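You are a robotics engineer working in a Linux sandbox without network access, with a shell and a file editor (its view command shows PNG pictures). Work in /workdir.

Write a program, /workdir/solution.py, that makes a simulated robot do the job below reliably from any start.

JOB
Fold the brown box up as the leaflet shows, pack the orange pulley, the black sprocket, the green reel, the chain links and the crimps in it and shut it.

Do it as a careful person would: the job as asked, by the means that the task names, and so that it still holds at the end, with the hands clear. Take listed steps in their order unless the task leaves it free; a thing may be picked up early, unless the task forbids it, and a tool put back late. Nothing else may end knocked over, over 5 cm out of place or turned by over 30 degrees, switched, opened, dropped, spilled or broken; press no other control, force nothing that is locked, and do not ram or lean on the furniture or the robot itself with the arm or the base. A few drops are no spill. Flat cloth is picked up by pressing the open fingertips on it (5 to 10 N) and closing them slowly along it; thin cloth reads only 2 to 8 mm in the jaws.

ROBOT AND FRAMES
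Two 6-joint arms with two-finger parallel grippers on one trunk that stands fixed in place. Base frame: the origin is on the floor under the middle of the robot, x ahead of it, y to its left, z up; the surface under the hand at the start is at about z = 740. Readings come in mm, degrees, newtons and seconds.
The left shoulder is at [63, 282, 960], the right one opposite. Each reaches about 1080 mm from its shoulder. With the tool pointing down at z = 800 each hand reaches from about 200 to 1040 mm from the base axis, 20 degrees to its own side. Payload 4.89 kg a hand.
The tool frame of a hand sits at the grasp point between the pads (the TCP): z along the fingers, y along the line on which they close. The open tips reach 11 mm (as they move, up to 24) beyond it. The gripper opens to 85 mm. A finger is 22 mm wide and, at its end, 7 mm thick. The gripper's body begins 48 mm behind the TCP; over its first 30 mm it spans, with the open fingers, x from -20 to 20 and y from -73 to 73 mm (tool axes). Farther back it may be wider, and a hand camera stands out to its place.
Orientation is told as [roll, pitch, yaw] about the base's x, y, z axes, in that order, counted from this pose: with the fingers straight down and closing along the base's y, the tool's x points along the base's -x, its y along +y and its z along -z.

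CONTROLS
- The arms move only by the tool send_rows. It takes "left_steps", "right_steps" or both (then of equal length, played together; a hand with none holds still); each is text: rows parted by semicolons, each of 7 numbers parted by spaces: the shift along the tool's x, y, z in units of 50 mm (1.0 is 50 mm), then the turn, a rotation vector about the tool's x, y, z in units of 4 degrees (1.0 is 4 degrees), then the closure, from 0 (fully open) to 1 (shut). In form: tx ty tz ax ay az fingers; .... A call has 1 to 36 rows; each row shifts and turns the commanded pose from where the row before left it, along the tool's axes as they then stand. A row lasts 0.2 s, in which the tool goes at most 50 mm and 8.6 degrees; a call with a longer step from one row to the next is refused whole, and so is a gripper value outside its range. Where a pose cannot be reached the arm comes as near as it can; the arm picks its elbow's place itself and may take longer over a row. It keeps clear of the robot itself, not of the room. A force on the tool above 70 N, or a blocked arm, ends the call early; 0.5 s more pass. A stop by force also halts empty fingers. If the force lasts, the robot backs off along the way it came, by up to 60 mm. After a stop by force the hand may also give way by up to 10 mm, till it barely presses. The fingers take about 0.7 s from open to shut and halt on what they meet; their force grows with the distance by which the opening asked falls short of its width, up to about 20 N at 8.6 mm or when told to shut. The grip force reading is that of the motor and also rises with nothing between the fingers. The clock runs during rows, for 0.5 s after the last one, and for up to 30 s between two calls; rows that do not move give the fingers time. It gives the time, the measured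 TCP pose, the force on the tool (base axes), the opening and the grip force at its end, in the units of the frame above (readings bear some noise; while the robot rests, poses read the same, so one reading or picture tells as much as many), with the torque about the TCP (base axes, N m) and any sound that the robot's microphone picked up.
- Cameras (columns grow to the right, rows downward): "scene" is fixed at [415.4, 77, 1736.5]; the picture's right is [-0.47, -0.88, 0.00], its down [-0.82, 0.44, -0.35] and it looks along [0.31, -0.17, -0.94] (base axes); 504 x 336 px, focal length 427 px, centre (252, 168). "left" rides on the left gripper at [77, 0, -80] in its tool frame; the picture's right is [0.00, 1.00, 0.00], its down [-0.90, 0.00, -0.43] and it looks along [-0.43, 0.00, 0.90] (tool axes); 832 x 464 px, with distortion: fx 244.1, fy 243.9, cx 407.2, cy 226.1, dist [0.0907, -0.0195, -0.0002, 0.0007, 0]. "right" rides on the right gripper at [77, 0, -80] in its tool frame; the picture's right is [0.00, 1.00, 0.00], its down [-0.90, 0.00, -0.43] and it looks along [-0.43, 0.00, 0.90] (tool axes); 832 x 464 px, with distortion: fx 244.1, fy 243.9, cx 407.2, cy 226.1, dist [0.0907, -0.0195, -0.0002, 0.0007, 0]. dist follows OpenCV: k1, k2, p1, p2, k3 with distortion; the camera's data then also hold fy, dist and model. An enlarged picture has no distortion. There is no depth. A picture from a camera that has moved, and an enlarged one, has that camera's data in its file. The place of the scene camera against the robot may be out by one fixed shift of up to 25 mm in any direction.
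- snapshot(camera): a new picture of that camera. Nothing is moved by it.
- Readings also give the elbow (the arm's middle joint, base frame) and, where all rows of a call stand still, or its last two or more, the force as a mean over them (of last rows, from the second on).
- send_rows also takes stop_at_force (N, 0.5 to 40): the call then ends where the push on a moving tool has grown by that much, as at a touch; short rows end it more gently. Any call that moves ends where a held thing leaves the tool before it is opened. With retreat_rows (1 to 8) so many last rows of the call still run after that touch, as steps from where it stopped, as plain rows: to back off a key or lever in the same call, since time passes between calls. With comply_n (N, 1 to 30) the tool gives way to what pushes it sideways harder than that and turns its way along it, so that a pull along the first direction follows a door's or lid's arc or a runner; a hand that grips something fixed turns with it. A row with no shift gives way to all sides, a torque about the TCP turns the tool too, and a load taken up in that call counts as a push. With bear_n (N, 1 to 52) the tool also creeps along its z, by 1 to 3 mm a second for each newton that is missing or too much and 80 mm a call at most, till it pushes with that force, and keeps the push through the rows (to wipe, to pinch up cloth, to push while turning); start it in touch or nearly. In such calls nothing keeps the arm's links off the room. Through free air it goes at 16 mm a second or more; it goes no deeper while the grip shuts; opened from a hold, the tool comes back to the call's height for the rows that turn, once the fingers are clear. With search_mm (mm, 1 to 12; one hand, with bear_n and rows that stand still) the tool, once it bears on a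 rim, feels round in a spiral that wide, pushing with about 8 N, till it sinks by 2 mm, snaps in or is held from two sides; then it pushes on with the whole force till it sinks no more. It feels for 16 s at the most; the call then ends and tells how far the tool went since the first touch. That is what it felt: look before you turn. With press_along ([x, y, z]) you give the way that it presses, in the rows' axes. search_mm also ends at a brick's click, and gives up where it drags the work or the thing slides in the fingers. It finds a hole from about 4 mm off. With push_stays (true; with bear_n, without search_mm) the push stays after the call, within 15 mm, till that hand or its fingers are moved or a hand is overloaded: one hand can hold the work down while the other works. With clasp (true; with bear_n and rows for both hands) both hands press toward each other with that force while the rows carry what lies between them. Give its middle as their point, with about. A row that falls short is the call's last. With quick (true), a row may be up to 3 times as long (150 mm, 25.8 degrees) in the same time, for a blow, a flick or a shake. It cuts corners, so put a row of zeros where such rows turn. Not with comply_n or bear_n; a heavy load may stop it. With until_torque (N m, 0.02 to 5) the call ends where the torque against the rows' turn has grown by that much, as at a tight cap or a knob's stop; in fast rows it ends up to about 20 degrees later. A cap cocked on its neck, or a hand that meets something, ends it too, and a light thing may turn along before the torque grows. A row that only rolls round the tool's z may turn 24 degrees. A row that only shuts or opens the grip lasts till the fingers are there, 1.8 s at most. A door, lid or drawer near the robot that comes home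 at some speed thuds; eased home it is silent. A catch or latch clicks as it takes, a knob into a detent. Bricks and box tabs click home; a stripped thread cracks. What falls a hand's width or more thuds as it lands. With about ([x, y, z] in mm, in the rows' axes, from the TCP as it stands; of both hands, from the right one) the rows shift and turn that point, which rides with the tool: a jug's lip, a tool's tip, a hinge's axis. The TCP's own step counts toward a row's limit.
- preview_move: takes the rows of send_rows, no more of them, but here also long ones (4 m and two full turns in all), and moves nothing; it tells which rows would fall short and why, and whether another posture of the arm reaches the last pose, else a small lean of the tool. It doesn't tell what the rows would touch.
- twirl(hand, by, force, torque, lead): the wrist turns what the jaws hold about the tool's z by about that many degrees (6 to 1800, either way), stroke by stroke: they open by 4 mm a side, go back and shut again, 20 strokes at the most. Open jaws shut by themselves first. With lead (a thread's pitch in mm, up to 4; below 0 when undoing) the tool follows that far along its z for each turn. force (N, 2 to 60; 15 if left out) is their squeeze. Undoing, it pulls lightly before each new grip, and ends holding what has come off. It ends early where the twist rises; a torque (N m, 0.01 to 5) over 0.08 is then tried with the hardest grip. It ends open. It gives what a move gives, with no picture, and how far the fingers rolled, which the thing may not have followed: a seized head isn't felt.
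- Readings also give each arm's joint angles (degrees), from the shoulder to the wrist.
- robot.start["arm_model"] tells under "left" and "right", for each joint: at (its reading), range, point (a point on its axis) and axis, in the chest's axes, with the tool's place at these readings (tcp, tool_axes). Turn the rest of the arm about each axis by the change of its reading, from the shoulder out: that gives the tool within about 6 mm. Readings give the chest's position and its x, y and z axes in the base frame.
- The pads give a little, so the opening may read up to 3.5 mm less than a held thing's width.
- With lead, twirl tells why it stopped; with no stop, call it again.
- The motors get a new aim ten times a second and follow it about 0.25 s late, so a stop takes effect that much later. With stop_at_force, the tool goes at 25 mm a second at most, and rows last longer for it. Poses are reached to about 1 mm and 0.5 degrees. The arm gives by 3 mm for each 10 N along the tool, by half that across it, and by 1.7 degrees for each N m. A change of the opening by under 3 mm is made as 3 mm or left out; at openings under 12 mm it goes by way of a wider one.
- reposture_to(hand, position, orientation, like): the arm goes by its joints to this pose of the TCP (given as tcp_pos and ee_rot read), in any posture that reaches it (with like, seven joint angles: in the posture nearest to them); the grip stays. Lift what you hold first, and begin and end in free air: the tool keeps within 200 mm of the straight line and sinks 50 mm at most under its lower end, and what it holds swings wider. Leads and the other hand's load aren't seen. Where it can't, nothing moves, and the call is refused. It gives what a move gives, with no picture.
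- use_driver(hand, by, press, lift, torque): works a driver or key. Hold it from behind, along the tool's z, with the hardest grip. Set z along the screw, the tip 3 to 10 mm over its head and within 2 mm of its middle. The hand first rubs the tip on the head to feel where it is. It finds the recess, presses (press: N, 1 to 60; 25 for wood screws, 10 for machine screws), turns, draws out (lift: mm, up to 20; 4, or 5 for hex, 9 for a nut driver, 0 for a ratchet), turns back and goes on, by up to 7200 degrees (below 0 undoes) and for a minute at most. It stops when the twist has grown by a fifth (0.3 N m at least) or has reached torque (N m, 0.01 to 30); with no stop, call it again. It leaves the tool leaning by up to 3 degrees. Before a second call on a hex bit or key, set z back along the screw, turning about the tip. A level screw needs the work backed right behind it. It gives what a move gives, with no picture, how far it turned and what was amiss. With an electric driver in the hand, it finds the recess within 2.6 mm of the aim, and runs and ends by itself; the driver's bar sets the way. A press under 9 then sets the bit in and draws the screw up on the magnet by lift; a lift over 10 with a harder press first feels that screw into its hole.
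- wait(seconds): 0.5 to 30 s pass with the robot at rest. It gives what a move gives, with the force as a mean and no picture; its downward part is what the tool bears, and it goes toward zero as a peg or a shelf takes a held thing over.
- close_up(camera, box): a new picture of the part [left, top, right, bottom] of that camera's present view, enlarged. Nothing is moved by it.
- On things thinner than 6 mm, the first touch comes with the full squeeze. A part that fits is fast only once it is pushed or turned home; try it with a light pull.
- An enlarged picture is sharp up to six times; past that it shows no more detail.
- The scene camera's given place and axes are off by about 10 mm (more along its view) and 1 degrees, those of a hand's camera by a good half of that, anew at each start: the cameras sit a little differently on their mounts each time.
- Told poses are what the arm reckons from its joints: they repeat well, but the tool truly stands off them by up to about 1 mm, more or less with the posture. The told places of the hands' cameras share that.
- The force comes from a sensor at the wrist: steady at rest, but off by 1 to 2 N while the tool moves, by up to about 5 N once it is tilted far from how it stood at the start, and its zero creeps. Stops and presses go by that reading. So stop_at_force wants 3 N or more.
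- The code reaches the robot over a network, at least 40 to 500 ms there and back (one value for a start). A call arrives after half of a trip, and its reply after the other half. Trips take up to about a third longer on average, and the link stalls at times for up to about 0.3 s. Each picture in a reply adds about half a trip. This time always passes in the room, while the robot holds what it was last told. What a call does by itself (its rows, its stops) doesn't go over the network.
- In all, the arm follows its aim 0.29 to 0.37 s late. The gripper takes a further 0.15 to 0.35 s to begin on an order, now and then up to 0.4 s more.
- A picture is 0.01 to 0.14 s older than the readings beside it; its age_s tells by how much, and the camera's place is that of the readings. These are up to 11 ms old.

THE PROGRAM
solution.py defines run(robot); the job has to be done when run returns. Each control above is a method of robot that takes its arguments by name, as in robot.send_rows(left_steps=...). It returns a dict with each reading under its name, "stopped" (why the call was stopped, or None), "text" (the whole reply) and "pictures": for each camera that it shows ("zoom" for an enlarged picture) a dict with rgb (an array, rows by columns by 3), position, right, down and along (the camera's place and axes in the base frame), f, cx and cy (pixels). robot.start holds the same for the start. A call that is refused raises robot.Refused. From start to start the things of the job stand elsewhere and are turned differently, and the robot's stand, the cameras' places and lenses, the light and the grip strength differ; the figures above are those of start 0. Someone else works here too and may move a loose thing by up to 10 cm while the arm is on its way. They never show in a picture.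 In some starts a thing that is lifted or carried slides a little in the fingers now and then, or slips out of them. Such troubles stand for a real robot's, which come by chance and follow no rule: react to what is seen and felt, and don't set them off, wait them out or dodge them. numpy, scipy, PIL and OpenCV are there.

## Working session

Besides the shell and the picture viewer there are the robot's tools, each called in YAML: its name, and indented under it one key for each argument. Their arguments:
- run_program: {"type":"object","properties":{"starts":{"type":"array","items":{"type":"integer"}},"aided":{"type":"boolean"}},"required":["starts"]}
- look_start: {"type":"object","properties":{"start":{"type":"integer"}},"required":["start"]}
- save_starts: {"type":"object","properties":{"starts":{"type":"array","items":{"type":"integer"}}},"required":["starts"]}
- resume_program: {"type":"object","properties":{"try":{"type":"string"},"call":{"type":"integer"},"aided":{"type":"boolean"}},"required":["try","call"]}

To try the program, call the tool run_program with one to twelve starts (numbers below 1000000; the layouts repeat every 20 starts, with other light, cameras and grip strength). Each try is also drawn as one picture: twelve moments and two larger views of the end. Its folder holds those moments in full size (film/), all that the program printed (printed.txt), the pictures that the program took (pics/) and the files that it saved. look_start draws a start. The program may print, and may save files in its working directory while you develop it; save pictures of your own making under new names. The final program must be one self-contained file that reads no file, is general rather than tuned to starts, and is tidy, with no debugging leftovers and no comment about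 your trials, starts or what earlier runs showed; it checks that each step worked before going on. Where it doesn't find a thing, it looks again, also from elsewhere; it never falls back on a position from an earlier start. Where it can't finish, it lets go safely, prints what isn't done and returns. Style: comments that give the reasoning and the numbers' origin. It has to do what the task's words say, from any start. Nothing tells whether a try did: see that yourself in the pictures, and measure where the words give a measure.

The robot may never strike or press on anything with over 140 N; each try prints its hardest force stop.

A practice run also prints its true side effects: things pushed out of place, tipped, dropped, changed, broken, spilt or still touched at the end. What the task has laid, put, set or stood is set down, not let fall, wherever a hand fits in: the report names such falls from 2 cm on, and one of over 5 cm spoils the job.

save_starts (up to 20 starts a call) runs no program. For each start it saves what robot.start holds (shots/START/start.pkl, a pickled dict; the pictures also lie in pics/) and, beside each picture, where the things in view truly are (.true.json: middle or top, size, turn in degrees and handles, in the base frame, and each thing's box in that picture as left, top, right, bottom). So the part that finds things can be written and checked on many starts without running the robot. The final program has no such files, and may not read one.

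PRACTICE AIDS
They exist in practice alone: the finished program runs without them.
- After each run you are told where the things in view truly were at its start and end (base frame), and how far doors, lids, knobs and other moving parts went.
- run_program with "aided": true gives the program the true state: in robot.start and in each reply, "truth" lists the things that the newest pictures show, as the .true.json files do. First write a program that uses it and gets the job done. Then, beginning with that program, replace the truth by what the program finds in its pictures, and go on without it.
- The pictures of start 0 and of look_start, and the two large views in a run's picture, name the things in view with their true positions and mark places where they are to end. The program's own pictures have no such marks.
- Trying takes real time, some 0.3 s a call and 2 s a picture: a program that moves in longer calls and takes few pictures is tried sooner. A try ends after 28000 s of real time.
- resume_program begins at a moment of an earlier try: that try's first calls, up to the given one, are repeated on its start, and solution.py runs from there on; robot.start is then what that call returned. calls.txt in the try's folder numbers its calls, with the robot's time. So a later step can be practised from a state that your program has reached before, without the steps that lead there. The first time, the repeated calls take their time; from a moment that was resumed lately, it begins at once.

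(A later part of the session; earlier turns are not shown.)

```bash
cd /workdir && sed -n 420,860p solution.py
```

```text
            for outline in outlines:
                outline.match(places, reach)
            result = least_squares(residuals, values, args=(outlines, reach / 4), x_scale=spread, max_nfev=12)
            values = result.x
        places = adopt(values)
        self.outlines = outlines
        self.tallies = [outline.tally(places) for outline in outlines]
        self.sigma = np.sqrt(np.diag(np.linalg.inv(result.jac.T @ result.jac)))
        self.doubts = dict(zip(doubts, self.sigma[3:]))

    def agrees(self):
        """True if every view bears the fit out."""
        return all(agree >= 30 and deny <= 0.1 * agree for agree, deny in self.tallies)

    def sound(self):
        """True if the views also fix the box's place well enough to work by."""
        return self.agrees() and max(self.sigma[:2]) < 2.0 and self.sigma[2] < 0.9


class Board:
    """The board that the parts lie on."""

    SIZE, HEIGHT = np.array([250.0, 150.0]), 10.0

    def __init__(self, frame):
        self.frame = frame
        length, width = self.SIZE / 2
        self.corners = frame.to_base([(u, v, self.HEIGHT) for u, v in rectangle(-length, length, -width, width)])
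        self.rim = np.linspace(self.corners, np.roll(self.corners, -1, axis=0), 50).reshape(-1, 3)
        self.near_y = self.corners[:, 1].min()

    def carries(self, point, beyond=0.0):
        """True if a point is over the board, or at most so far beyond its rim."""
        return bool((abs(self.frame.from_base(point)[:2]) < self.SIZE / 2 + beyond).all())


def map_table(views, frame):
    """From views of the flat blank: the x of the table's front edge, and the board."""
    cell = 2.0
    x, y = np.mgrid[300:1100:cell, -600:500:cell]

    def votes(z, evidence):
        points = np.stack([x, y, np.full_like(x, z)], -1)
        total = np.zeros(x.shape)
        for view in views:
            ahead = (points - view.position) @ view.axes[2] > 50
            total += view.lookup(evidence(view), view.project(points)) * ahead
        return total

    # The table begins where, coming from the robot, most of the floor is behind and green ahead.
    green = votes(TABLE_Z, lambda view: view.table * 2.0 - (view.light > 50))
    blank = np.zeros(x.shape, np.uint8)
    for name in PANELS:
        corners = (slab(name, folded({}, frame))[0][:, :2] - (x[0, 0], y[0, 0])) / cell
        cv2.fillPoly(blank, [np.round(corners[:, ::-1]).astype(np.int32)], 1)
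    blank = cv2.dilate(blank, np.ones((7, 7))) > 0
    near = (abs(y - frame.pose[1] - 50) < 350) & (x < frame.pose[0]) & ~blank
    edge = x[np.argmin(np.cumsum((np.sign(green) * near).sum(1))), 0] + cell / 2

    # The board has the card's colour; the duster is far more yellow.
    wood = votes(TABLE_Z + Board.HEIGHT, lambda view: (view.card & (view.warm < 0.7)) * 1.0 - view.table) > 0
    wood &= ~blank & (x > edge + 20) & (y > frame.pose[1])
    wood = cv2.morphologyEx(wood.astype(np.uint8), cv2.MORPH_OPEN, np.ones((3, 3)))
    for contour in cv2.findContours(wood, cv2.RETR_EXTERNAL, cv2.CHAIN_APPROX_SIMPLE)[0]:
        (column, row), size, angle = cv2.minAreaRect(contour)
        if np.allclose(np.sort(size) * cell, np.sort(Board.SIZE), atol=30):
            yaw = wrap(-angle + 90 * (size[0] > size[1]), 180)
            return edge, Board(Frame(x[0, 0] + row * cell, y[0, 0] + column * cell, yaw))
    return edge, None


# ---------------------------------------------------------------- the parts
# Sizes are in mm, measured with the hand cameras.

ANY_WAY, BY_SIDES = range(0, 180, 15), (0, 90)


def ring(radius, *heights):
    return [(*radius * heading(a)[:2], z) for z in heights for a in range(0, 360, 15)]


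def block(length, width, height):
    corners = np.array(rectangle(-length / 2, length / 2, -width / 2, width / 2))
    return [(*point, z) for z in (0, height) for a, b in zip(corners, np.roll(corners, -1, axis=0))
            for point in np.linspace(a, b, 8, endpoint=False)]


class Shape:
    """One way for a part to lie: points on its rims, and the azimuths along which jaws can hold it.

    The finger tips hold it at height `grip`. Of the points, those in `sure` always show its colour.
    An outline counts as this shape if it fits to within `tolerance`.
    """

    def __init__(self, points, ways, grip=5.0, sure=None, tolerance=2.2):
        self.points, self.sure = np.array(points), np.array(sure or points)
        self.ways, self.grip, self.tolerance = ways, grip, tolerance
        self.height = self.points[:, 2].max()

    def width(self, way):
        return np.ptp(self.points[self.points[:, 2] > self.grip] @ heading(way))

    def tumbled(self, angle):
        """The same rolled about its x axis, as it may land after a slip."""
        points = self.points @ turn([1, 0, 0], angle).T
        points -= [0, (points[:, 1].min() + points[:, 1].max()) / 2, points[:, 2].min()]
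        if angle == 180:
            return Shape(points, self.ways, self.grip)
        return Shape(points, [90 if angle == 90 else 0], 10.0, tolerance=1.5)


# Stands for a part that fits none of its shapes, as when it leans on something.
LUMP = Shape(ring(27, 0, 30), BY_SIDES + (45, 135), sure=ring(14, 12), tolerance=0.5)


class Part:
    """A thing to pack, and its slot (u, v) in the box. `rolls` are its other ways to lie.

    `colour` tells for each pixel of a view how much it is like the part. Colours come out
    stronger or weaker with camera and light, so the outline is tried at several `levels`;
    a fair share of what lies within must reach `core`.
    """

    def __init__(self, shape, slot, colour, levels, core, rolls=(90,)):
        self.shapes = [shape, *map(shape.tumbled, rolls), LUMP]
        self.slot, self.colour, self.levels, self.core = slot, colour, levels, core

    def handicaps(self):
        """What at first speaks against each of its shapes, as mm of misfit."""
        return [0.0, *(0.2 if shape.ways is ANY_WAY else 0.7 for shape in self.shapes[1:-1]), np.inf]


# As a View's red and warm, the parts read: pulley 0.7 and 1.1, sprocket 0.17 and 0.05,
# reel -0.3 and -0.15, chain links 0.9 and 0.85, crimps -0.3 and -0.9. Glare makes them paler.
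# In shade the sprocket takes on the card's hue, but stays half as light.
PARTS = {
    'orange pulley': Part(Shape(ring(22, 0, 16), ANY_WAY), (48, -24),
                          lambda view: view.red * (abs(view.warm - view.red - 0.5) < 0.32),
                          (0.3, 0.38, 0.45, 0.52, 0.59, 0.66), 0.55),
    'black sprocket': Part(Shape(ring(21.5, 0, 3) + ring(11.7, 17), ANY_WAY, grip=8.0), (-49, -22),
                           lambda view: ((0.5 - view.warm + np.maximum(0, 60 - view.light) / 125)
                                         * (view.red > 0.08) * (view.light < 150) * view.filled),
                           (0.2, 0.3, 0.38), 0.33, rolls=(123, 180)),
    'green reel': Part(Shape(ring(22, 0, 18), ANY_WAY, sure=ring(22, 18)), (-1, -37),
                       lambda view: (0.2 - view.red) * (view.warm > view.red - 0.1),
                       (0.12, 0.22, 0.3, 0.38), 0.32),
    'chain links': Part(Shape(block(50, 34, 18), BY_SIDES), (28, 31),
                        lambda view: view.red * (view.warm < 1.25 * view.red), (0.4, 0.55, 0.7), 0.65),
    'crimps': Part(Shape(block(46, 30, 18), BY_SIDES), (-30, 31),
                   lambda view: -view.warm * (view.warm < view.red - 0.2), (0.2, 0.35, 0.5), 0.45),
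}


class Sighting:
    """A part where it lies: its shape, the middle of its foot (base frame) and its yaw."""

    def __init__(self, shape, foot, yaw):
        self.shape, self.foot, self.yaw = shape, np.array(foot, float), yaw

    def placed(self, points=None):
        return (self.shape.points if points is None else points) @ turn(UP, self.yaw).T + self.foot


def fit_part(view, hull, shape, foot, yaw):
    """Lays a shape into a blob's convex hull; gives what is left amiss (mm) and the sighting.

    They are compared by how far each reaches in 24 directions of the picture. Blur takes
    about two pixels off a blob all round, which is fitted too.
    """
    directions = np.array([heading(a)[:2] for a in range(0, 360, 15)]).T
    seen = (hull @ directions).max(axis=0)
    scale = (foot - view.position) @ view.axes[2] / view.focal[0]

    def sighting(values):
        return Sighting(shape, (*values[:2], foot[2]), values[2] * (shape.ways is not ANY_WAY))

    def residuals(values):
        least, most = ((view.project(sighting(values).placed(points)) @ directions).max(axis=0)
                       for points in (shape.sure, shape.points))
        whole = seen + values[3]
        return np.append((np.clip(whole, least, most) - whole) * scale, values[3] - 2)

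    result = least_squares(residuals, [*foot[:2], yaw, 2], loss='soft_l1', x_scale=[1, 1, 3, 1], max_nfev=15)
    return np.sqrt(np.mean(result.fun ** 2)), sighting(result.x)


def open_field(view, corners):
    """A mask of the picture, clear of its edges and of the hand whose finger tips have these inner corners."""
    (left, row), (right, _) = view.project(corners).astype(int)
    field = np.zeros(view.red.shape, bool)
    field[2:row - 4, 2:-2] = field[2:row + 40, left + 3:right - 3] = True
    return field & (cv2.erode(view.filled.astype(np.uint8), np.ones((5, 5))) > 0)


def blobs(view, field, part):
    """The convex hulls of the solid patches of a part's colour that show whole within a field of the view."""
    colour = part.colour(view)
    for level in part.levels:
        mask = cv2.medianBlur((colour > level).astype(np.uint8), 3)
        for contour in cv2.findContours(mask, cv2.RETR_EXTERNAL, cv2.CHAIN_APPROX_NONE)[0]:
            hull = cv2.convexHull(contour)
            solid = cv2.contourArea(contour) >= max(100, 0.6 * cv2.contourArea(hull))
            if solid and view.lookup(field, contour).all():
                inside = cv2.drawContours(np.zeros_like(mask), [contour], 0, 1, cv2.FILLED) > 0
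                if np.percentile(colour[inside], 85) >= part.core:
                    yield hull[:, 0].astype(float)


def find_part(view, field, part, ground, handicaps):
    """The best sighting of a part within a field of the view, or None.

    `ground` tells the height under a point, or None where the part is not sought; after a slip
    it may also lie on the front wall's ridge. `handicaps` tell what speaks against each shape.
    """
    fits = []
    for hull in blobs(view, field, part):
        for level in (0, RIDGE_Z):
            rim = view.on_plane(hull, TABLE_Z + level + 15)
            foot = (rim.min(axis=0) + rim.max(axis=0)) / 2
            if not 25 < np.ptp(rim, axis=0).max() < 110 or not ground(foot):
                continue
            foot[2] = ground(foot)
            for shape, handicap in zip(part.shapes, handicaps):
                for yaw in (0,) if shape.ways is ANY_WAY or shape is LUMP else range(0, 360, 60):
                    error, sighting = fit_part(view, hull, shape, foot, yaw)
                    # On the ridge it can only lie flat, and has to fit closely: lit card may pass for it there.
                    believed = shape.height < 20 and error < 1.2 if level else error < shape.tolerance
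                    if believed and np.isfinite(handicap):
                        fits.append((error + handicap, sighting))
    return min(fits, key=lambda fit: fit[0], default=(None, None))[1]


# ---------------------------------------------------------------- room for the hand

def room_for_hand(tips, axes, width, obstacles):
    """For each place of the finger tips, how near the hand comes to any of these points.

    The hand's half sizes, along and across the closing line, are tabled by height over the tips:
    fingers, knuckles, linkage and body. The camera is a ball beside it.
    """
    x, y, z = np.moveaxis((obstacles - tips[:, None]) @ axes, -1, 0)
    finger = width / 2
    along = finger + np.interp(-z, (5, 6, 38, 46, 100), (FINGER_THICKNESS, KNUCKLE, KNUCKLE, 31, 73 - finger))
    across = np.interp(-z, (36, 40, 95, 110), (FINGER_WIDTH / 2, 20, 20, 54))
    hand = np.linalg.norm(np.maximum([abs(x) - across, abs(y) - along, z], 0), axis=0)
    camera = np.linalg.norm([x - 81, y, z + 92 + tip_reach(width)], axis=0) - 34
    return np.minimum(hand, camera).min(axis=1)


def margin(points):
    """How far an outline keeps within the part of the base that the lid's wings and flap leave free."""
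    u, v = points[..., 0], points[..., 1]
    return np.minimum(75.5 - abs(u), 63 - abs(v + 1.5)).min(axis=-1)


def gap(outlines, other):
    """The clear distance between convex outlines and another one; below zero where they overlap."""
    directions = np.array([heading(a) for a in range(0, 360, 15)]).T
    return ((other @ directions).min(axis=0) - (outlines @ directions).max(axis=-2)).max(axis=-1)


def cramp(room):
    """What tight room is worth in mm of detour: 5 mm cover the errors of camera and arm."""
    return np.where(room > 0.5, 12 * np.maximum(0, 5 - room), np.inf)


def leaning(spin, lean=15):
    """Tool axes that close level, with the hand leant toward its camera for more reach."""
    return tool(spin, lean, spin + 180)


def angle_between(pose, other):
    return np.degrees(Rotation.from_matrix(pose.axes.T @ other.axes).magnitude())


SPARE_OPENING = 14.0            # over a part's width, on the way down round it
CARRY_Z = RIDGE_Z + 22          # of the finger tips: what they hold then passes 10 mm over the walls


def aloft(pose):
    return Pose([*pose.tip[:2], CARRY_Z], pose.axes, pose.width)


# ---------------------------------------------------------------- moving the hands

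class Pose:
    """Where the middle of the finger tips is to be, the tool's axes and the opening.

    What is left out stays as it was.
    """

    def __init__(self, tip=None, axes=None, width=None):
        self.tip = None if tip is None else np.array(tip, float)
        self.axes, self.width = axes, width

    def after(self, other):
        return Pose(*(old if new is None else new for new, old in zip(vars(self).values(), vars(other).values())))


class Hands:
    """Both arms. Poses and forces are given in `frame`, which follows the box."""

    def __init__(self, robot):
        self.robot = robot
        self.reading = robot.start
        self.frame = TABLE
        self.aim = {hand: self.tcp(hand) for hand in (LEFT, RIGHT)}
        self.width = {hand: min(85.0, self.opening(hand)) for hand in (LEFT, RIGHT)}
        self.zero = {hand: np.zeros(3) for hand in (LEFT, RIGHT)}
        self.clicks = 0

    def call(self, control, **arguments):
        self.reading = getattr(self.robot, control)(**arguments)
        for heard in re.findall(r'heard:(.*)', self.reading['text']):
            self.clicks += heard.count('click')
        return self.reading

    def wait(self, seconds):
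        self.call('wait', seconds=seconds)

    def tcp(self, hand):
        angles = self.reading[hand + '_ee_rot']
        return (np.array(self.reading[hand + '_tcp_pos'], float),
                Rotation.from_euler('xyz', angles, degrees=True).as_matrix() @ FINGERS_DOWN)

    def opening(self, hand):
        return float(self.reading[hand + '_width'])

    def as_pose(self, tcp, width):
        position, axes = tcp
        return Pose(self.frame.from_base(position + axes[:, 2] * tip_reach(width)), self.frame.axes.T @ axes, width)

    def pose(self, hand):
        return self.as_pose(self.tcp(hand), self.opening(hand))

    def aimed(self, hand):
        return self.as_pose(self.aim[hand], self.width[hand])

    def force(self, hand):
        """The push on the tool, counted from where it last stood free."""
        return (np.array(self.reading[hand + '_wrist_force'], float) - self.zero[hand]) @ self.frame.axes

    def as_row(self, pose):
        axes = self.frame.axes @ pose.axes
        return self.frame.to_base(pose.tip) - axes[:, 2] * tip_reach(pose.width), axes, pose.width

    def steps(self, hand, path, step, swing):
        """The path cut into rows: places and axes of the TCP, with their openings."""
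        rows, here = [], self.aimed(hand)
        for goal in path:
            goal = goal.after(here)
            twist = Rotation.from_matrix(here.axes.T @ goal.axes).as_rotvec()
            count = max(1.0, np.linalg.norm(goal.tip - here.tip) / step, np.degrees(np.linalg.norm(twist)) / swing)
            count = int(np.ceil(count - 1e-6))
            for part in np.arange(1, count + 1) / count:
                rows.append(self.as_row(Pose(here.tip + (goal.tip - here.tip) * part,
                                             here.axes @ Rotation.from_rotvec(twist * part).as_matrix(),
                                             here.width + (goal.width - here.width) * part)))
            here = goal
        return rows

    def as_text(self, hand, rows):
        """The rows as send_rows takes them. The hand's aim moves on to the last."""
        text = []
        for position, axes, width in rows:
            last_position, last_axes = self.aim[hand]
            twist = np.degrees(Rotation.from_matrix(last_axes.T @ axes).as_rotvec())
            numbers = [*(position - last_position) @ last_axes / 50, *twist / 4, np.clip(1 - width / 85, 0, 1)]
            text.append(' '.join('%.5f' % number for number in numbers))
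            self.aim[hand], self.width[hand] = (position, axes), width
        return ';'.join(text)

    def reaches(self, hand, *path):
        aim, width = self.aim[hand], self.width[hand]
        text = self.as_text(hand, [self.as_row(pose) for pose in path])
        self.aim[hand], self.width[hand] = aim, width
        return 'fall short' not in self.robot.preview_move(**{hand + '_steps': text})['text']

    def move(self, hand, *path, step=35.0, swing=8.0, carrying=False, **options):
        """Moves through the poses, at most `step` mm and `swing` degrees a row.

        Gives True if the move ended at a touch that was asked for, or at the loss of what is carried.
        """
        rows = self.steps(hand, path, step, swing)
        while rows:
            stopped = self.call('send_rows', **{hand + '_steps': self.as_text(hand, rows[:36])}, **options)['stopped']
            if not stopped:
                rows = rows[36:]
                continue
            row = re.search(r'row (\d+)', stopped)
            done = min(int(row.group(1)) if row else 36, len(rows))
            self.aim[hand], self.width[hand] = self.tcp(hand), rows[done - 1][2]
            if 'left the tool' in stopped and not carrying:
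                # Card that slides between the fingers is taken for a thing let slip.
                rows = rows[max(1, min(done, len(rows)) - 1):]
            elif 'left the tool' in stopped or 'stop_at_force' in options:
                return True
            else:
                raise Stuck('the %s hand was stopped (%s)' % (hand, stopped))
        return False

    def go(self, hand, *path, **options):
        """Moves through free air and comes to rest; takes the aim and the force's zero from there."""
        stopped = self.move(hand, *path, Pose(), Pose(), **options)
        self.aim[hand] = self.tcp(hand)
        self.zero[hand] = np.array(self.reading[hand + '_wrist_force'], float)
        return stopped

    def shift(self, hand, offset, width=None, **options):
        self.go(hand, Pose(self.aimed(hand).tip + offset, width=width), **options)

    def downward(self, hand):
        """Straight down, in the tool's axes."""
        return (self.aim[hand][1].T @ -UP).tolist()

    def bear(self, hand, force):
        """Presses straight down from just above a surface, and keeps pressing while the other hand works."""
        for _ in range(3):
            self.move(hand, *[Pose()] * 14, bear_n=force, push_stays=True, press_along=self.downward(hand))
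            self.aim[hand] = self.tcp(hand)
            if self.force(hand)[2] > 0.7 * force:
                return
        raise Stuck('the %s hand found nothing to press on' % hand)

    def let_up(self, hand, height=15.0):
        """Ends a press. The arm gives by up to 27 mm under it, which has to be taken back first."""
        self.aim[hand] = self.tcp(hand)
        self.shift(hand, UP * (height + 25), step=10)

    def holding(self, hand):
        """True if something keeps the jaws from shutting as far as they were asked to."""
        return self.opening(hand) > self.width[hand] + 3

    def release(self, hand):
        self.width[hand] = self.opening(hand)
        self.move(hand, *[Pose(width=min(85, self.width[hand] + 10))] * 5)


# ---------------------------------------------------------------- the job

# From here a hand's camera sees the box's back half, its lid and its front half.
```

```bash
cd /workdir && ls runs/089_start410/film runs/089_start410/pics | head -60; ls runs/089_start410/pics | tail -30
```

```text
runs/089_start410/film:
00_0s.png
01_48s.png
02_80s.png
03_121s.png
04_177s.png
05_233s.png
06_322s.png
07_407s.png
08_564s.png
09_781s.png
10_868s.png
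11_970s.png

runs/089_start410/pics:
000_left.json
000_left.png
000_right.json
000_right.png
000_scene.json
000_scene.png
003_right.json
003_right.png
006_right.json
006_right.png
008_right.json
008_right.png
011_right.json
011_right.png
013_right.json
013_right.png
017_left.json
017_left.png
020_left.json
020_left.png
022_left.json
022_left.png
025_left.json
025_left.png
029_right.json
029_right.png
038_right.json
038_right.png
048_right.json
048_right.png
056_right.json
056_right.png
063_right.json
063_right.png
069_right.json
069_right.png
084_right.json
084_right.png
098_right.json
098_right.png
106_right.json
106_right.png
115_right.json
115_right.png
122_left.json
322_left.json
322_left.png
325_left.json
325_left.png
333_left.json
333_left.png
341_left.json
341_left.png
343_left.json
343_left.png
346_left.json
346_left.png
354_left.json
354_left.png
362_left.json
362_left.png
364_left.json
364_left.png
367_left.json
367_left.png
375_left.json
375_left.png
383_left.json
383_left.png
385_left.json
385_left.png
387_left.json
387_left.png
407_left.json
407_left.png
```

```bash
cd /workdir && sed -n 860,1290p solution.py
```

```text
# From here a hand's camera sees the box's back half, its lid and its front half.
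BACK_VIEW = Pose((0, -120, 160), tool(90), 0)
LID_VIEW = Pose((0, -290, 150), tool(90), 0)
FRONT_VIEW = Pose((0, 130, 150), tool(-90, 15, 90), 0)


class Edge:
    """A flap that lies flat, as the shut fingers meet it.

    The fingers close along the flap, so that the back of one finger faces its edge. A place is
    given by that finger's outer corner: how far out from the crease, and how high.
    """

    def __init__(self, crease, azimuth, length, spin):
        self.crease = np.array([*crease, 0.0])
        self.outward = heading(azimuth)
        self.length = length
        self.axes = tool(spin)

    def at(self, out, z):
        return Pose(self.crease + self.outward * (out + FINGER_THICKNESS) + UP * z, self.axes, 0)


def straddle(inner, outer):
    """The pose that has the two finger tips at these places (v, z) over the box's middle line."""
    (v, z), (apart, lower) = np.add(inner, outer) / 2, np.subtract(outer, inner) * (1, -1)
    return Pose((0, v, z), tool(0, np.degrees(np.arctan2(lower, apart)), 90), np.hypot(apart, lower))


class Job:
    def __init__(self, robot):
        self.robot = robot
        self.hands = Hands(robot)
        self.mounts = {LEFT: np.zeros(6), RIGHT: np.zeros(6)}
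        self.angles = {}            # creases as last seen or expected
        self.doubts = {}            # how far, in degrees, the loose ones may be off
        self.sightings = {}         # the parts, where they were last seen
        self.handicaps = {name: part.handicaps() for name, part in PARTS.items()}
        self.table_edge = self.board = None

    # ------------------------------------------------------------ looking

    def view(self, hand):
        return View(hand, self.robot.snapshot(camera=hand)['pictures'][hand], self.mounts[hand])

    def expect(self, name, angle, doubt=None):
        self.angles[name] = angle
        self.doubts.pop(name, None)
        if doubt:
            self.doubts[name] = doubt

    def locate(self, hand, crease=None):
        """Finds the box in a new picture, near its last place or else farther off.

        The crease that is named may stand at any angle.
        """
        view, frame, angles = self.view(hand), self.hands.frame, dict(self.angles)
        if crease:
            angles[crease] = search_crease(view, frame, angles, crease, self.board)
        fit = Fit([view], frame, angles, self.doubts)
        if not fit.sound():
            fit = Fit([view], search_box(view, frame, angles, 120, 40), angles, self.doubts)
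        if fit.sound():
            self.hands.frame, self.angles = fit.frame, fit.angles
        return fit

    def look(self, hand, *path, crease=None):
        """Goes to the last of these poses and finds the box from there, or else from nearby."""
        self.hands.go(hand, *path)
        away = np.array([0, -40 if hand == RIGHT else 40, 0])
        for offset in (None, UP * 60, away - [50, 0, 0], [50, 0, 0] - away):
            if offset is not None:
                self.hands.shift(hand, offset)
            fit = self.locate(hand, crease)
            if fit.sound():
                return fit
        raise Stuck('the box cannot be made out')

    def gauge(self, name, expected, hand, *path):
        """Looks at what angle a crease has come to rest."""
        self.expect(name, expected, 10)
        self.look(hand, *path, crease=name)
        return self.angles[name]

    def find_blank(self):
        """Looks over the table from high up till the flat blank shows."""
        hands = self.hands
        hands.frame = TABLE
        hands.go(LEFT, Pose((560, 260, 290), tool(), 85))
        for x, y in ((640, -230), (540, -230), (720, -330), (640, -80)):
            hands.go(RIGHT, Pose((x, y, 290), tool(), 85))
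            view = self.view(RIGHT)
            fit = Fit([view], search_box(view, Frame(x + 60, y + 60, 0), {}, 220, 45), {}, {}, {RIGHT: np.zeros(6)})
            if fit.agrees():
                hands.frame = fit.frame
                return view
        raise Stuck('the flat box cannot be found')

    def survey(self):
        """Finds the blank, the table's edge and the board, and measures how the cameras are mounted.

        The blank serves as the target: only the true mounts make its outline agree between
        views with the hand spun and leant in different ways.
        """
        hands = self.hands
        stations = {
            RIGHT: [Pose((-10, -68, 210), tool()), Pose((0, -140, 190), tool(80)),
                    Pose((-30, -100, 120), tool(0, 25, 180)), Pose((0, -40, 190), tool(-80))],
            LEFT: [Pose((-70, 90, 210), tool(0, 15, 135)), Pose((-50, 90, 190), tool(-70, 15, 135)),
                   Pose((-50, 110, 120), tool(0, 25, 170)), Pose((-50, 60, 190), tool(60, 30, 100))]}
        for _ in range(3):
            views = [self.find_blank()]
            for hand, poses in stations.items():
                for pose in poses:
                    hands.go(hand, pose)
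                    views.append(self.view(hand))
                self.park(hand)
            fit = Fit(views, hands.frame, {}, {}, self.mounts)
            if fit.sound():         # it is not if the blank was moved meanwhile
                self.mounts, hands.frame = fit.mounts, fit.frame
                self.table_edge, self.board = map_table(views, fit.frame)
                if self.board:
                    return
        raise Stuck('the views of the table do not agree')

    def park(self, hand):
        side = 1 if hand == LEFT else -1
        self.hands.go(hand, Pose((-120, 260 * side, 220), tool()))

    # ------------------------------------------------------------ holding and shifting the box

    def drag(self, offset, grip_v):
        """Shifts the box over the table under the right hand's open finger tips."""
        hands = self.hands
        way = np.append(offset, 0) @ hands.frame.axes
        hands.go(RIGHT, Pose((0, grip_v, 70), tool(), 85))
        if not hands.move(RIGHT, Pose((0, grip_v, 6)), step=10, stop_at_force=6):
            # 10 N is enough for the tips to hold the card; it builds up in ten rows that stand still.
            # The card trails the tips by about 3 mm.
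            hands.move(RIGHT, *[Pose()] * 10, Pose(way * (1 + 3 / np.linalg.norm(way)) + (0, grip_v, 6)),
                       step=10, bear_n=10)
            hands.frame = Frame(*hands.frame.pose + (*offset, 0))
        hands.let_up(RIGHT, 40)

    def swing(self, angle):
        """Turns the box by a push on the edge of a wing; card pressed from above would not turn.

        Pushed there, the blank turns about its centre of percussion, near the front crease.
        """
        hands, s = self.hands, -np.sign(angle)
        edge = Edge((s * WING_U, -220), 90 - 90 * s, WING_HEIGHT, 90)
        hands.go(RIGHT, edge.at(edge.length + 12, 60))
        ground = max(0.0, self.feel_table(RIGHT, edge)) + 0.5
        pivot, touch = np.array([0, 80, 0]), edge.at(edge.length, ground)
        turns = [turn(UP, a) for a in np.linspace(0, angle, 6)]
        hands.move(RIGHT, *[Pose(pivot + rotation @ (touch.tip - pivot), rotation @ touch.axes) for rotation in turns],
                   step=5)
        hands.frame = Frame(*hands.frame.to_base(pivot - turns[-1] @ pivot)[:2], hands.frame.pose[2] + angle)
        hands.go(RIGHT, edge.at(edge.length + 12, ground + 2), edge.at(edge.length + 12, 70), step=15)

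    def slide_to(self, x, y, grip_v):
        """Brings the middle of the base to (x, y), with the box square to the table's edge."""
        for _ in range(10):
            self.look(RIGHT, Pose((-10, grip_v, 200), tool(), 85))
            offset, yaw = (x, y) - self.hands.frame.pose[:2], self.hands.frame.pose[2]
            if np.linalg.norm(offset) > (7 if abs(yaw) < 2.5 else 35):
                self.drag(offset, grip_v)
            elif abs(yaw) >= 2.5:
                self.swing(-np.clip(yaw, -25, 25))
            else:
                return
        raise Stuck('the box does not slide to the working place')

    def hold_down(self, hand, v, axes, viewpoint):
        """Pins the box to the table with one hand's shut fingers; the other hand then finds it anew.

        Lifting a flap by its edge pushes the box along with up to 20 N, so this takes 48 N.
        """
        hands, other = self.hands, RIGHT if hand == LEFT else LEFT
        z = CARD + corner_drop(axes)
        for _ in range(3):
            hands.go(hand, Pose((0, v, z + 70), axes, 0))
            self.look(other, viewpoint)
            hands.go(hand, Pose((0, v, z + 70), axes))
            if not hands.move(hand, Pose((0, v, z + 2)), step=10, stop_at_force=6):
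                hands.bear(hand, 48)
                self.look(other, viewpoint)
                if np.hypot(*(hands.pose(hand).tip[:2] - (0, v))) < 10:
                    return
            hands.let_up(hand, 50)
        raise Stuck('the box cannot be held down')

    def pin_at(self, place, grip_v, hold_v, lean, viewpoint):
        """Slides the box to a place and has the left hand hold it there; again, if it is moved in between."""
        hands, axes = self.hands, tool(0, lean, 90)
        for _ in range(3):
            self.slide_to(*place, grip_v)
            hands.go(RIGHT, viewpoint)
            hands.go(LEFT, Pose((0, max(-60, hold_v + 58), 125), axes, 0))
            self.hold_down(LEFT, hold_v, axes, viewpoint)
            if np.linalg.norm(hands.frame.pose[:2] - place) < 20 and abs(hands.frame.pose[2]) < 8:
                return
            hands.let_up(LEFT, 100)
            self.park(LEFT)
        raise Stuck('the box does not stay at the working place')

    # ------------------------------------------------------------ folding a flap that lies flat

    def feel_table(self, hand, edge):
        """Sets the finger down outside the edge; gives the height at which it stands.

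        Beyond the table's edge it meets nothing and ends a little under the card, which suits.
        """
        out = edge.length + 9
        self.hands.go(hand, edge.at(out, 25), edge.at(out, 6), step=25)
        self.hands.move(hand, edge.at(out, -3), step=2, stop_at_force=4)
        return self.hands.pose(hand).tip[2]

    def lift_edge(self, hand, edge, overlap):
        """Presses the finger against the edge and takes it up by friction, through 48 degrees.

        The edge then stays some 10 mm up, where the finger gets a safe hold of it.
        `overlap` is how far the finger is sent into the edge; the arm gives by 1 mm for each
        2 N. If the edge slips off, it has mostly risen a little and is easier to catch.
        """
        hands, length = self.hands, edge.length
        ground = self.feel_table(hand, edge)
        for _ in range(4):
            hands.move(hand, edge.at(length + 9, ground), edge.at(length - overlap, ground), step=3)
            if hands.force(hand) @ edge.outward < 3:        # it is up already
                return ground + 1
            hands.move(hand, *[edge.at(length * cosd(a) - overlap * min(1, 1.5 - a / 60),
                                       ground + length * sind(a) * (1 - 0.15 * (a / 48) ** 3))
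                               for a in np.arange(2.4, 48.1, 2.4)], step=5)
            lifted = hands.force(hand) @ edge.outward > 2.5
            hands.go(hand, edge.at(length + 9, hands.aimed(hand).tip[2]), edge.at(length + 9, ground + 1), step=10)
            if lifted:
                return ground + 1
            overlap += 1.5
        raise Stuck('a flap cannot be lifted off the table')

    def crease(self, edge, angle):
        """Folds a flap well past upright with the right hand: card springs back by two fifths."""
        hands, length = self.hands, edge.length
        radius = length - 10
        ground = self.lift_edge(RIGHT, edge, 9 if edge.outward[0] < -0.5 else 10)
        # The tip keeps 10 mm under the edge, which rides on the finger's knuckle till the flap is steep.
        path = [edge.at(length * cosd(a) + np.interp(a, (45, 75), (-6, CARD / 2)),
                        np.clip(length * sind(a) - 10, ground, radius)) for a in range(15, 81, 5)]
        path += [edge.at(radius * cosd(a) + CARD / 2 * sind(a), radius * sind(a) + CARD / 2 * (1 - cosd(a)))
                 for a in [*range(90, angle - 4, 10), angle]]
        hands.move(RIGHT, *path, step=7)
        hands.wait(8)               # the longer it is held, the less it springs back
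        hands.go(RIGHT, edge.at(-12, radius), edge.at(-4, length + 12), edge.at(0, length + 40), step=10)

    def fold_up(self, name, edge, angle, viewpoint):
        for _ in range(3):
            self.hands.go(RIGHT, edge.at(edge.length + 9, 90))
            self.crease(edge, angle)
            expected = 0.62 * angle - 10
            if self.gauge(name, expected, RIGHT, viewpoint) > expected - 12:
                return
        raise Stuck('the %s does not fold' % name)

    # ------------------------------------------------------------ the leaflet's steps

    def fold_sides(self):
        """Leaflet 2: the left hand holds the base, the right one folds the sides up.

        At the working place both hands reach all round the blank. The near flaps overhang the table
        by 25 to 37 mm, so a finger gets under their edges, and 35 mm are left toward the board.
        """
        self.pin_at((self.table_edge + 95, self.board.near_y - 220), -35, 22, 37, BACK_VIEW)
        for name, s in SIDES.items():
            self.fold_up(name + ' side', Edge((s * SIDE_U, -20), 90 - 90 * s, SIDE_HEIGHT, 90), 150, BACK_VIEW)

    def fold_ear(self, hand, s, end, axes, squeeze):
        """Folds an ear of the side at sign s; `end` is +1 for the front and -1 for the back.

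        The shut fingers sweep it in by 75 degrees, 30 mm from its crease. One finger then carries
        on while the other goes round outside the side, and ear and side are pinched together to
        an opening of `squeeze`: a push alone would only fold the side open again.
        """
        hands, radius = self.hands, 30

        def at(u, v, width=0, z=18):
            """u: the inner finger's pad; v: the fingers' edge toward the box's middle."""
            return Pose((s * (u + width / 2), end * (v + FINGER_WIDTH / 2), z), axes, width)

        hands.go(hand, at(132, EAR_V + radius, z=85), at(132, EAR_V + radius), step=25)
        hands.move(hand, *[at(SIDE_U + 9 - radius * sind(a), EAR_V + radius * cosd(a) + CARD / 2 * sind(a))
                           for a in range(-15, 76, 15)], step=7)
        u, v = SIDE_U - radius, EAR_V + CARD / 2 + radius * cosd(75)
        path = [at(u, v, 8), at(u, v, 116 - u)]
        for a in range(90, 151, 15):
            u = SIDE_U - radius * sind(a) + CARD / 2 * cosd(a)
            path.append(at(u, EAR_V + radius * cosd(a) + CARD / 2 * sind(a), 116 - u - max(0, a - 105) / 3))
        hands.move(hand, *path, step=7)
        v = EAR_V - radius - 8
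        hands.move(hand, *[at(SIDE_U - 1 - squeeze / 2, v, squeeze)] * 4, step=4)
        hands.go(hand, at(70, v, 42), at(70, v, 42, z=85), step=12)

    def fold_ears(self, hand, end, axes, squeeze, viewpoint):
        for name, s in reversed(SIDES.items()):
            ear = name + (' front ear' if end > 0 else ' back ear')
            for _ in range(2):
                self.fold_ear(hand, s, end, axes, squeeze)
                if self.gauge(ear, 92, hand, viewpoint) > 60:
                    break
            else:
                raise Stuck('the %s does not fold' % ear)

    def fold_back_ears(self):
        """Leaflet 3. These are pinched tight, so that they stay in and the back wall can stand."""
        self.fold_ears(RIGHT, -1, tool(90), 7, BACK_VIEW)

    def fold_front_ears(self):
        """Leaflet 3, with the hands' parts swapped. These must stay square to end up in the roll."""
        hands = self.hands
        hands.let_up(LEFT, 12)
        hands.go(LEFT, Pose((0, 90, 100)), Pose((0, 170, 130), tool(0, 20, 90)), FRONT_VIEW)
        hands.go(RIGHT, Pose((0, -130, 150), tool()), Pose((0, -90, 120), tool(0, 37, 270), 0))
        self.hold_down(RIGHT, -30, tool(0, 37, 270), FRONT_VIEW)
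        self.fold_ears(LEFT, 1, tool(-90, 20, 90), 16, FRONT_VIEW)

    def stand_sides(self):
        """Folding the ears leaves the sides leaning out, which lifts the ears' ends into the inner wall's way.

        Pushed upright once more, a side stays 8 degrees steeper.
        """
        touch = SIDE_U + CARD / 2 + KNUCKLE
        for s in SIDES.values():
            path = [(24, 90), (24, 35), (-2, 35), (-2, 35), (12, 35), (12, 90)]
            self.hands.go(LEFT, *[Pose((s * (touch + u), 45, z), tool(-90, 20, 90), 0) for u, z in path], step=12)

    def raise_front_wall(self):
        """Lifts the front wall off the table, by the edge of the inner wall."""
        hands = self.hands
        self.stand_sides()
        hands.go(LEFT, Pose((0, 200, 100), tool(), 0))
        inner = Edge((0, RIDGE_V + 3), 90, INNER_END - RIDGE_V - 3, 0)
        both = Edge((0, WALL_V), 90, INNER_END - WALL_V, 0)
        # A push on the edge bends the outermost crease first. That leaves the edge 14 mm up.
        ground = self.lift_edge(LEFT, inner, 9)
        length = both.length - 7
        hands.move(LEFT, both.at(length, ground), step=3)
        hands.move(LEFT, *[both.at((length - a / 12) * cosd(a + 5), ground + (length - a / 5) * sind(a))
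                           for a in np.arange(1.5, 60.1, 1.5)], step=5)
        hands.move(LEFT, both.at(15, 70), both.at(0, 67), step=6)

    def roll_inner_wall(self):
        """Stands the front wall up and folds the inner wall down against it; False if that jams on the ears."""
        hands = self.hands
        # One finger keeps the inner wall sloping, clear of the ears, which it would drag along.
        # The other opens past the front wall, dips and pushes that upright.
        v = hands.pose(LEFT).tip[1]
        hands.move(LEFT, *[straddle((v, 67), (v + width, 67)) for width in range(8, 57, 8)], step=6)
        hands.move(LEFT, straddle((87, 64), (131, 30)), step=5, swing=4)
        hands.move(LEFT, straddle((80, 66), (108, 35)), straddle((68, 70), (95, 40)), straddle((55, 70), (83, 42)),
                   step=4, swing=4)
        # Sinking folds the inner wall down. The jaws shut only once they are past its edge:
        # pressed from above, its tabs would jam on the base.
        for inner, outer in (((53, 55), (83.5, 41)), ((51, 40), (85, 36)), ((50, 28), (85, 28)), ((50, 17), (85, 17)),
                             ((50, 7), (85, 7)), ((62, 7), (84.5, 7)), ((68, 8), (83.5, 8)), ((74, 9), (83, 9))):
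            hands.move(LEFT, straddle(inner, outer), step=4, swing=4)
            if hands.force(LEFT)[2] > 35 or hands.opening(LEFT) > hands.width[LEFT] + 15:
                return False
        hands.move(LEFT, *[Pose(width=0)] * 5)
        return 6 < hands.opening(LEFT) < 14     # the roll is 9 mm thick

    def seat_tabs(self):
        """Presses on the ridge while the left hand pinches the roll; True once both tabs have clicked."""
        hands, v = self.hands, WALL_V - 3.2
        # The left hand leans aside and keeps its hold, to make room for the right one.
        hands.move(LEFT, Pose((0, v, 12), width=17), Pose((-30, v, 14), tool(0, 25, 180)), Pose((-30, v, 13), width=12),
                   step=5, swing=3)
        hands.let_up(RIGHT, 12)
        hands.go(RIGHT, Pose((10, -60, 90)), Pose((90, -40, 110), tool(90, 10, 0)), Pose((55, v - 1, 90)),
                 Pose((55, v - 1, 64)))
        hands.move(RIGHT, Pose((55, v - 1, 45)), step=2, stop_at_force=4)
        # The tabs bear on the base and drop in as the pinch sweeps them over their slots.
        for force in (20, 30, 40, 48):
            if hands.clicks < 2:
                hands.bear(RIGHT, force)
            for width in (0, 14):
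                if hands.clicks < 2:
                    hands.move(LEFT, *[Pose(width=width)] * 5)
        hands.move(LEFT, *[Pose(width=30)] * 3)
        hands.let_up(RIGHT, 40)
        hands.go(RIGHT, Pose((55, -60, 140)), Pose((0, -130, 150), tool()))
        return hands.clicks >= 2

    def fold_front_wall(self):
        """Leaflet 4 and 5: the wall goes up, over the ears and down, till its two tabs click into the base.

        A try that fails has softened the creases for the next.
        """
        hands = self.hands
        for _ in range(3):
            hands.clicks = 0
            self.raise_front_wall()
            rolled = self.roll_inner_wall()
            if rolled and self.seat_tabs():
                break
            hands.aim[LEFT] = hands.tcp(LEFT)
            hands.move(LEFT, *[Pose(width=60)] * 3)
            hands.go(LEFT, Pose((0, 85, 110), tool()), step=15)
            # Let go, the walls stand about so.
            for name, angle, doubt in (('front wall', 50, 8), ('ridge', 40, 20), ('inner wall', 50, 25)):
                self.expect(name, angle, doubt)
            if rolled:
                hands.go(RIGHT, Pose((0, -90, 120), tool(0, 37, 270), 0))
                self.hold_down(RIGHT, -30, tool(0, 37, 270), FRONT_VIEW)
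        else:
            raise Stuck('the front wall does not roll and click home')
        for name, angle in (('front wall', 89.5), ('ridge', 82), ('inner wall', 97)):
            self.expect(name, angle)
        for name in SIDES:
            self.expect(name + ' side', 89)
            self.expect(name + ' front ear', 90)
        hands.go(LEFT, Pose((-30, WALL_V - 3.2, 110)), step=15)
        self.park(LEFT)

    def fold_lid_flaps(self):
        """Leaflet 6. The box first slides toward the board, so that the left hand reaches the lid."""
        self.pin_at((self.table_edge + 100, self.board.near_y - 150), -205, -200, 42, LID_VIEW)
        # Only friction keeps the lid shut. The near wing is folded less, to press on its side;
        # the far one has to stay upright, to pass inside its side by itself.
        for (name, s), angle in zip(SIDES.items(), (120, 157)):
            self.fold_up(name + ' wing', Edge((s * WING_U, -235), 90 - 90 * s, WING_HEIGHT, 90), angle, LID_VIEW)
        self.fold_up('flap', Edge((0, FLAP_V), 270, FLAP_HEIGHT, 0), 150, LID_VIEW)
```

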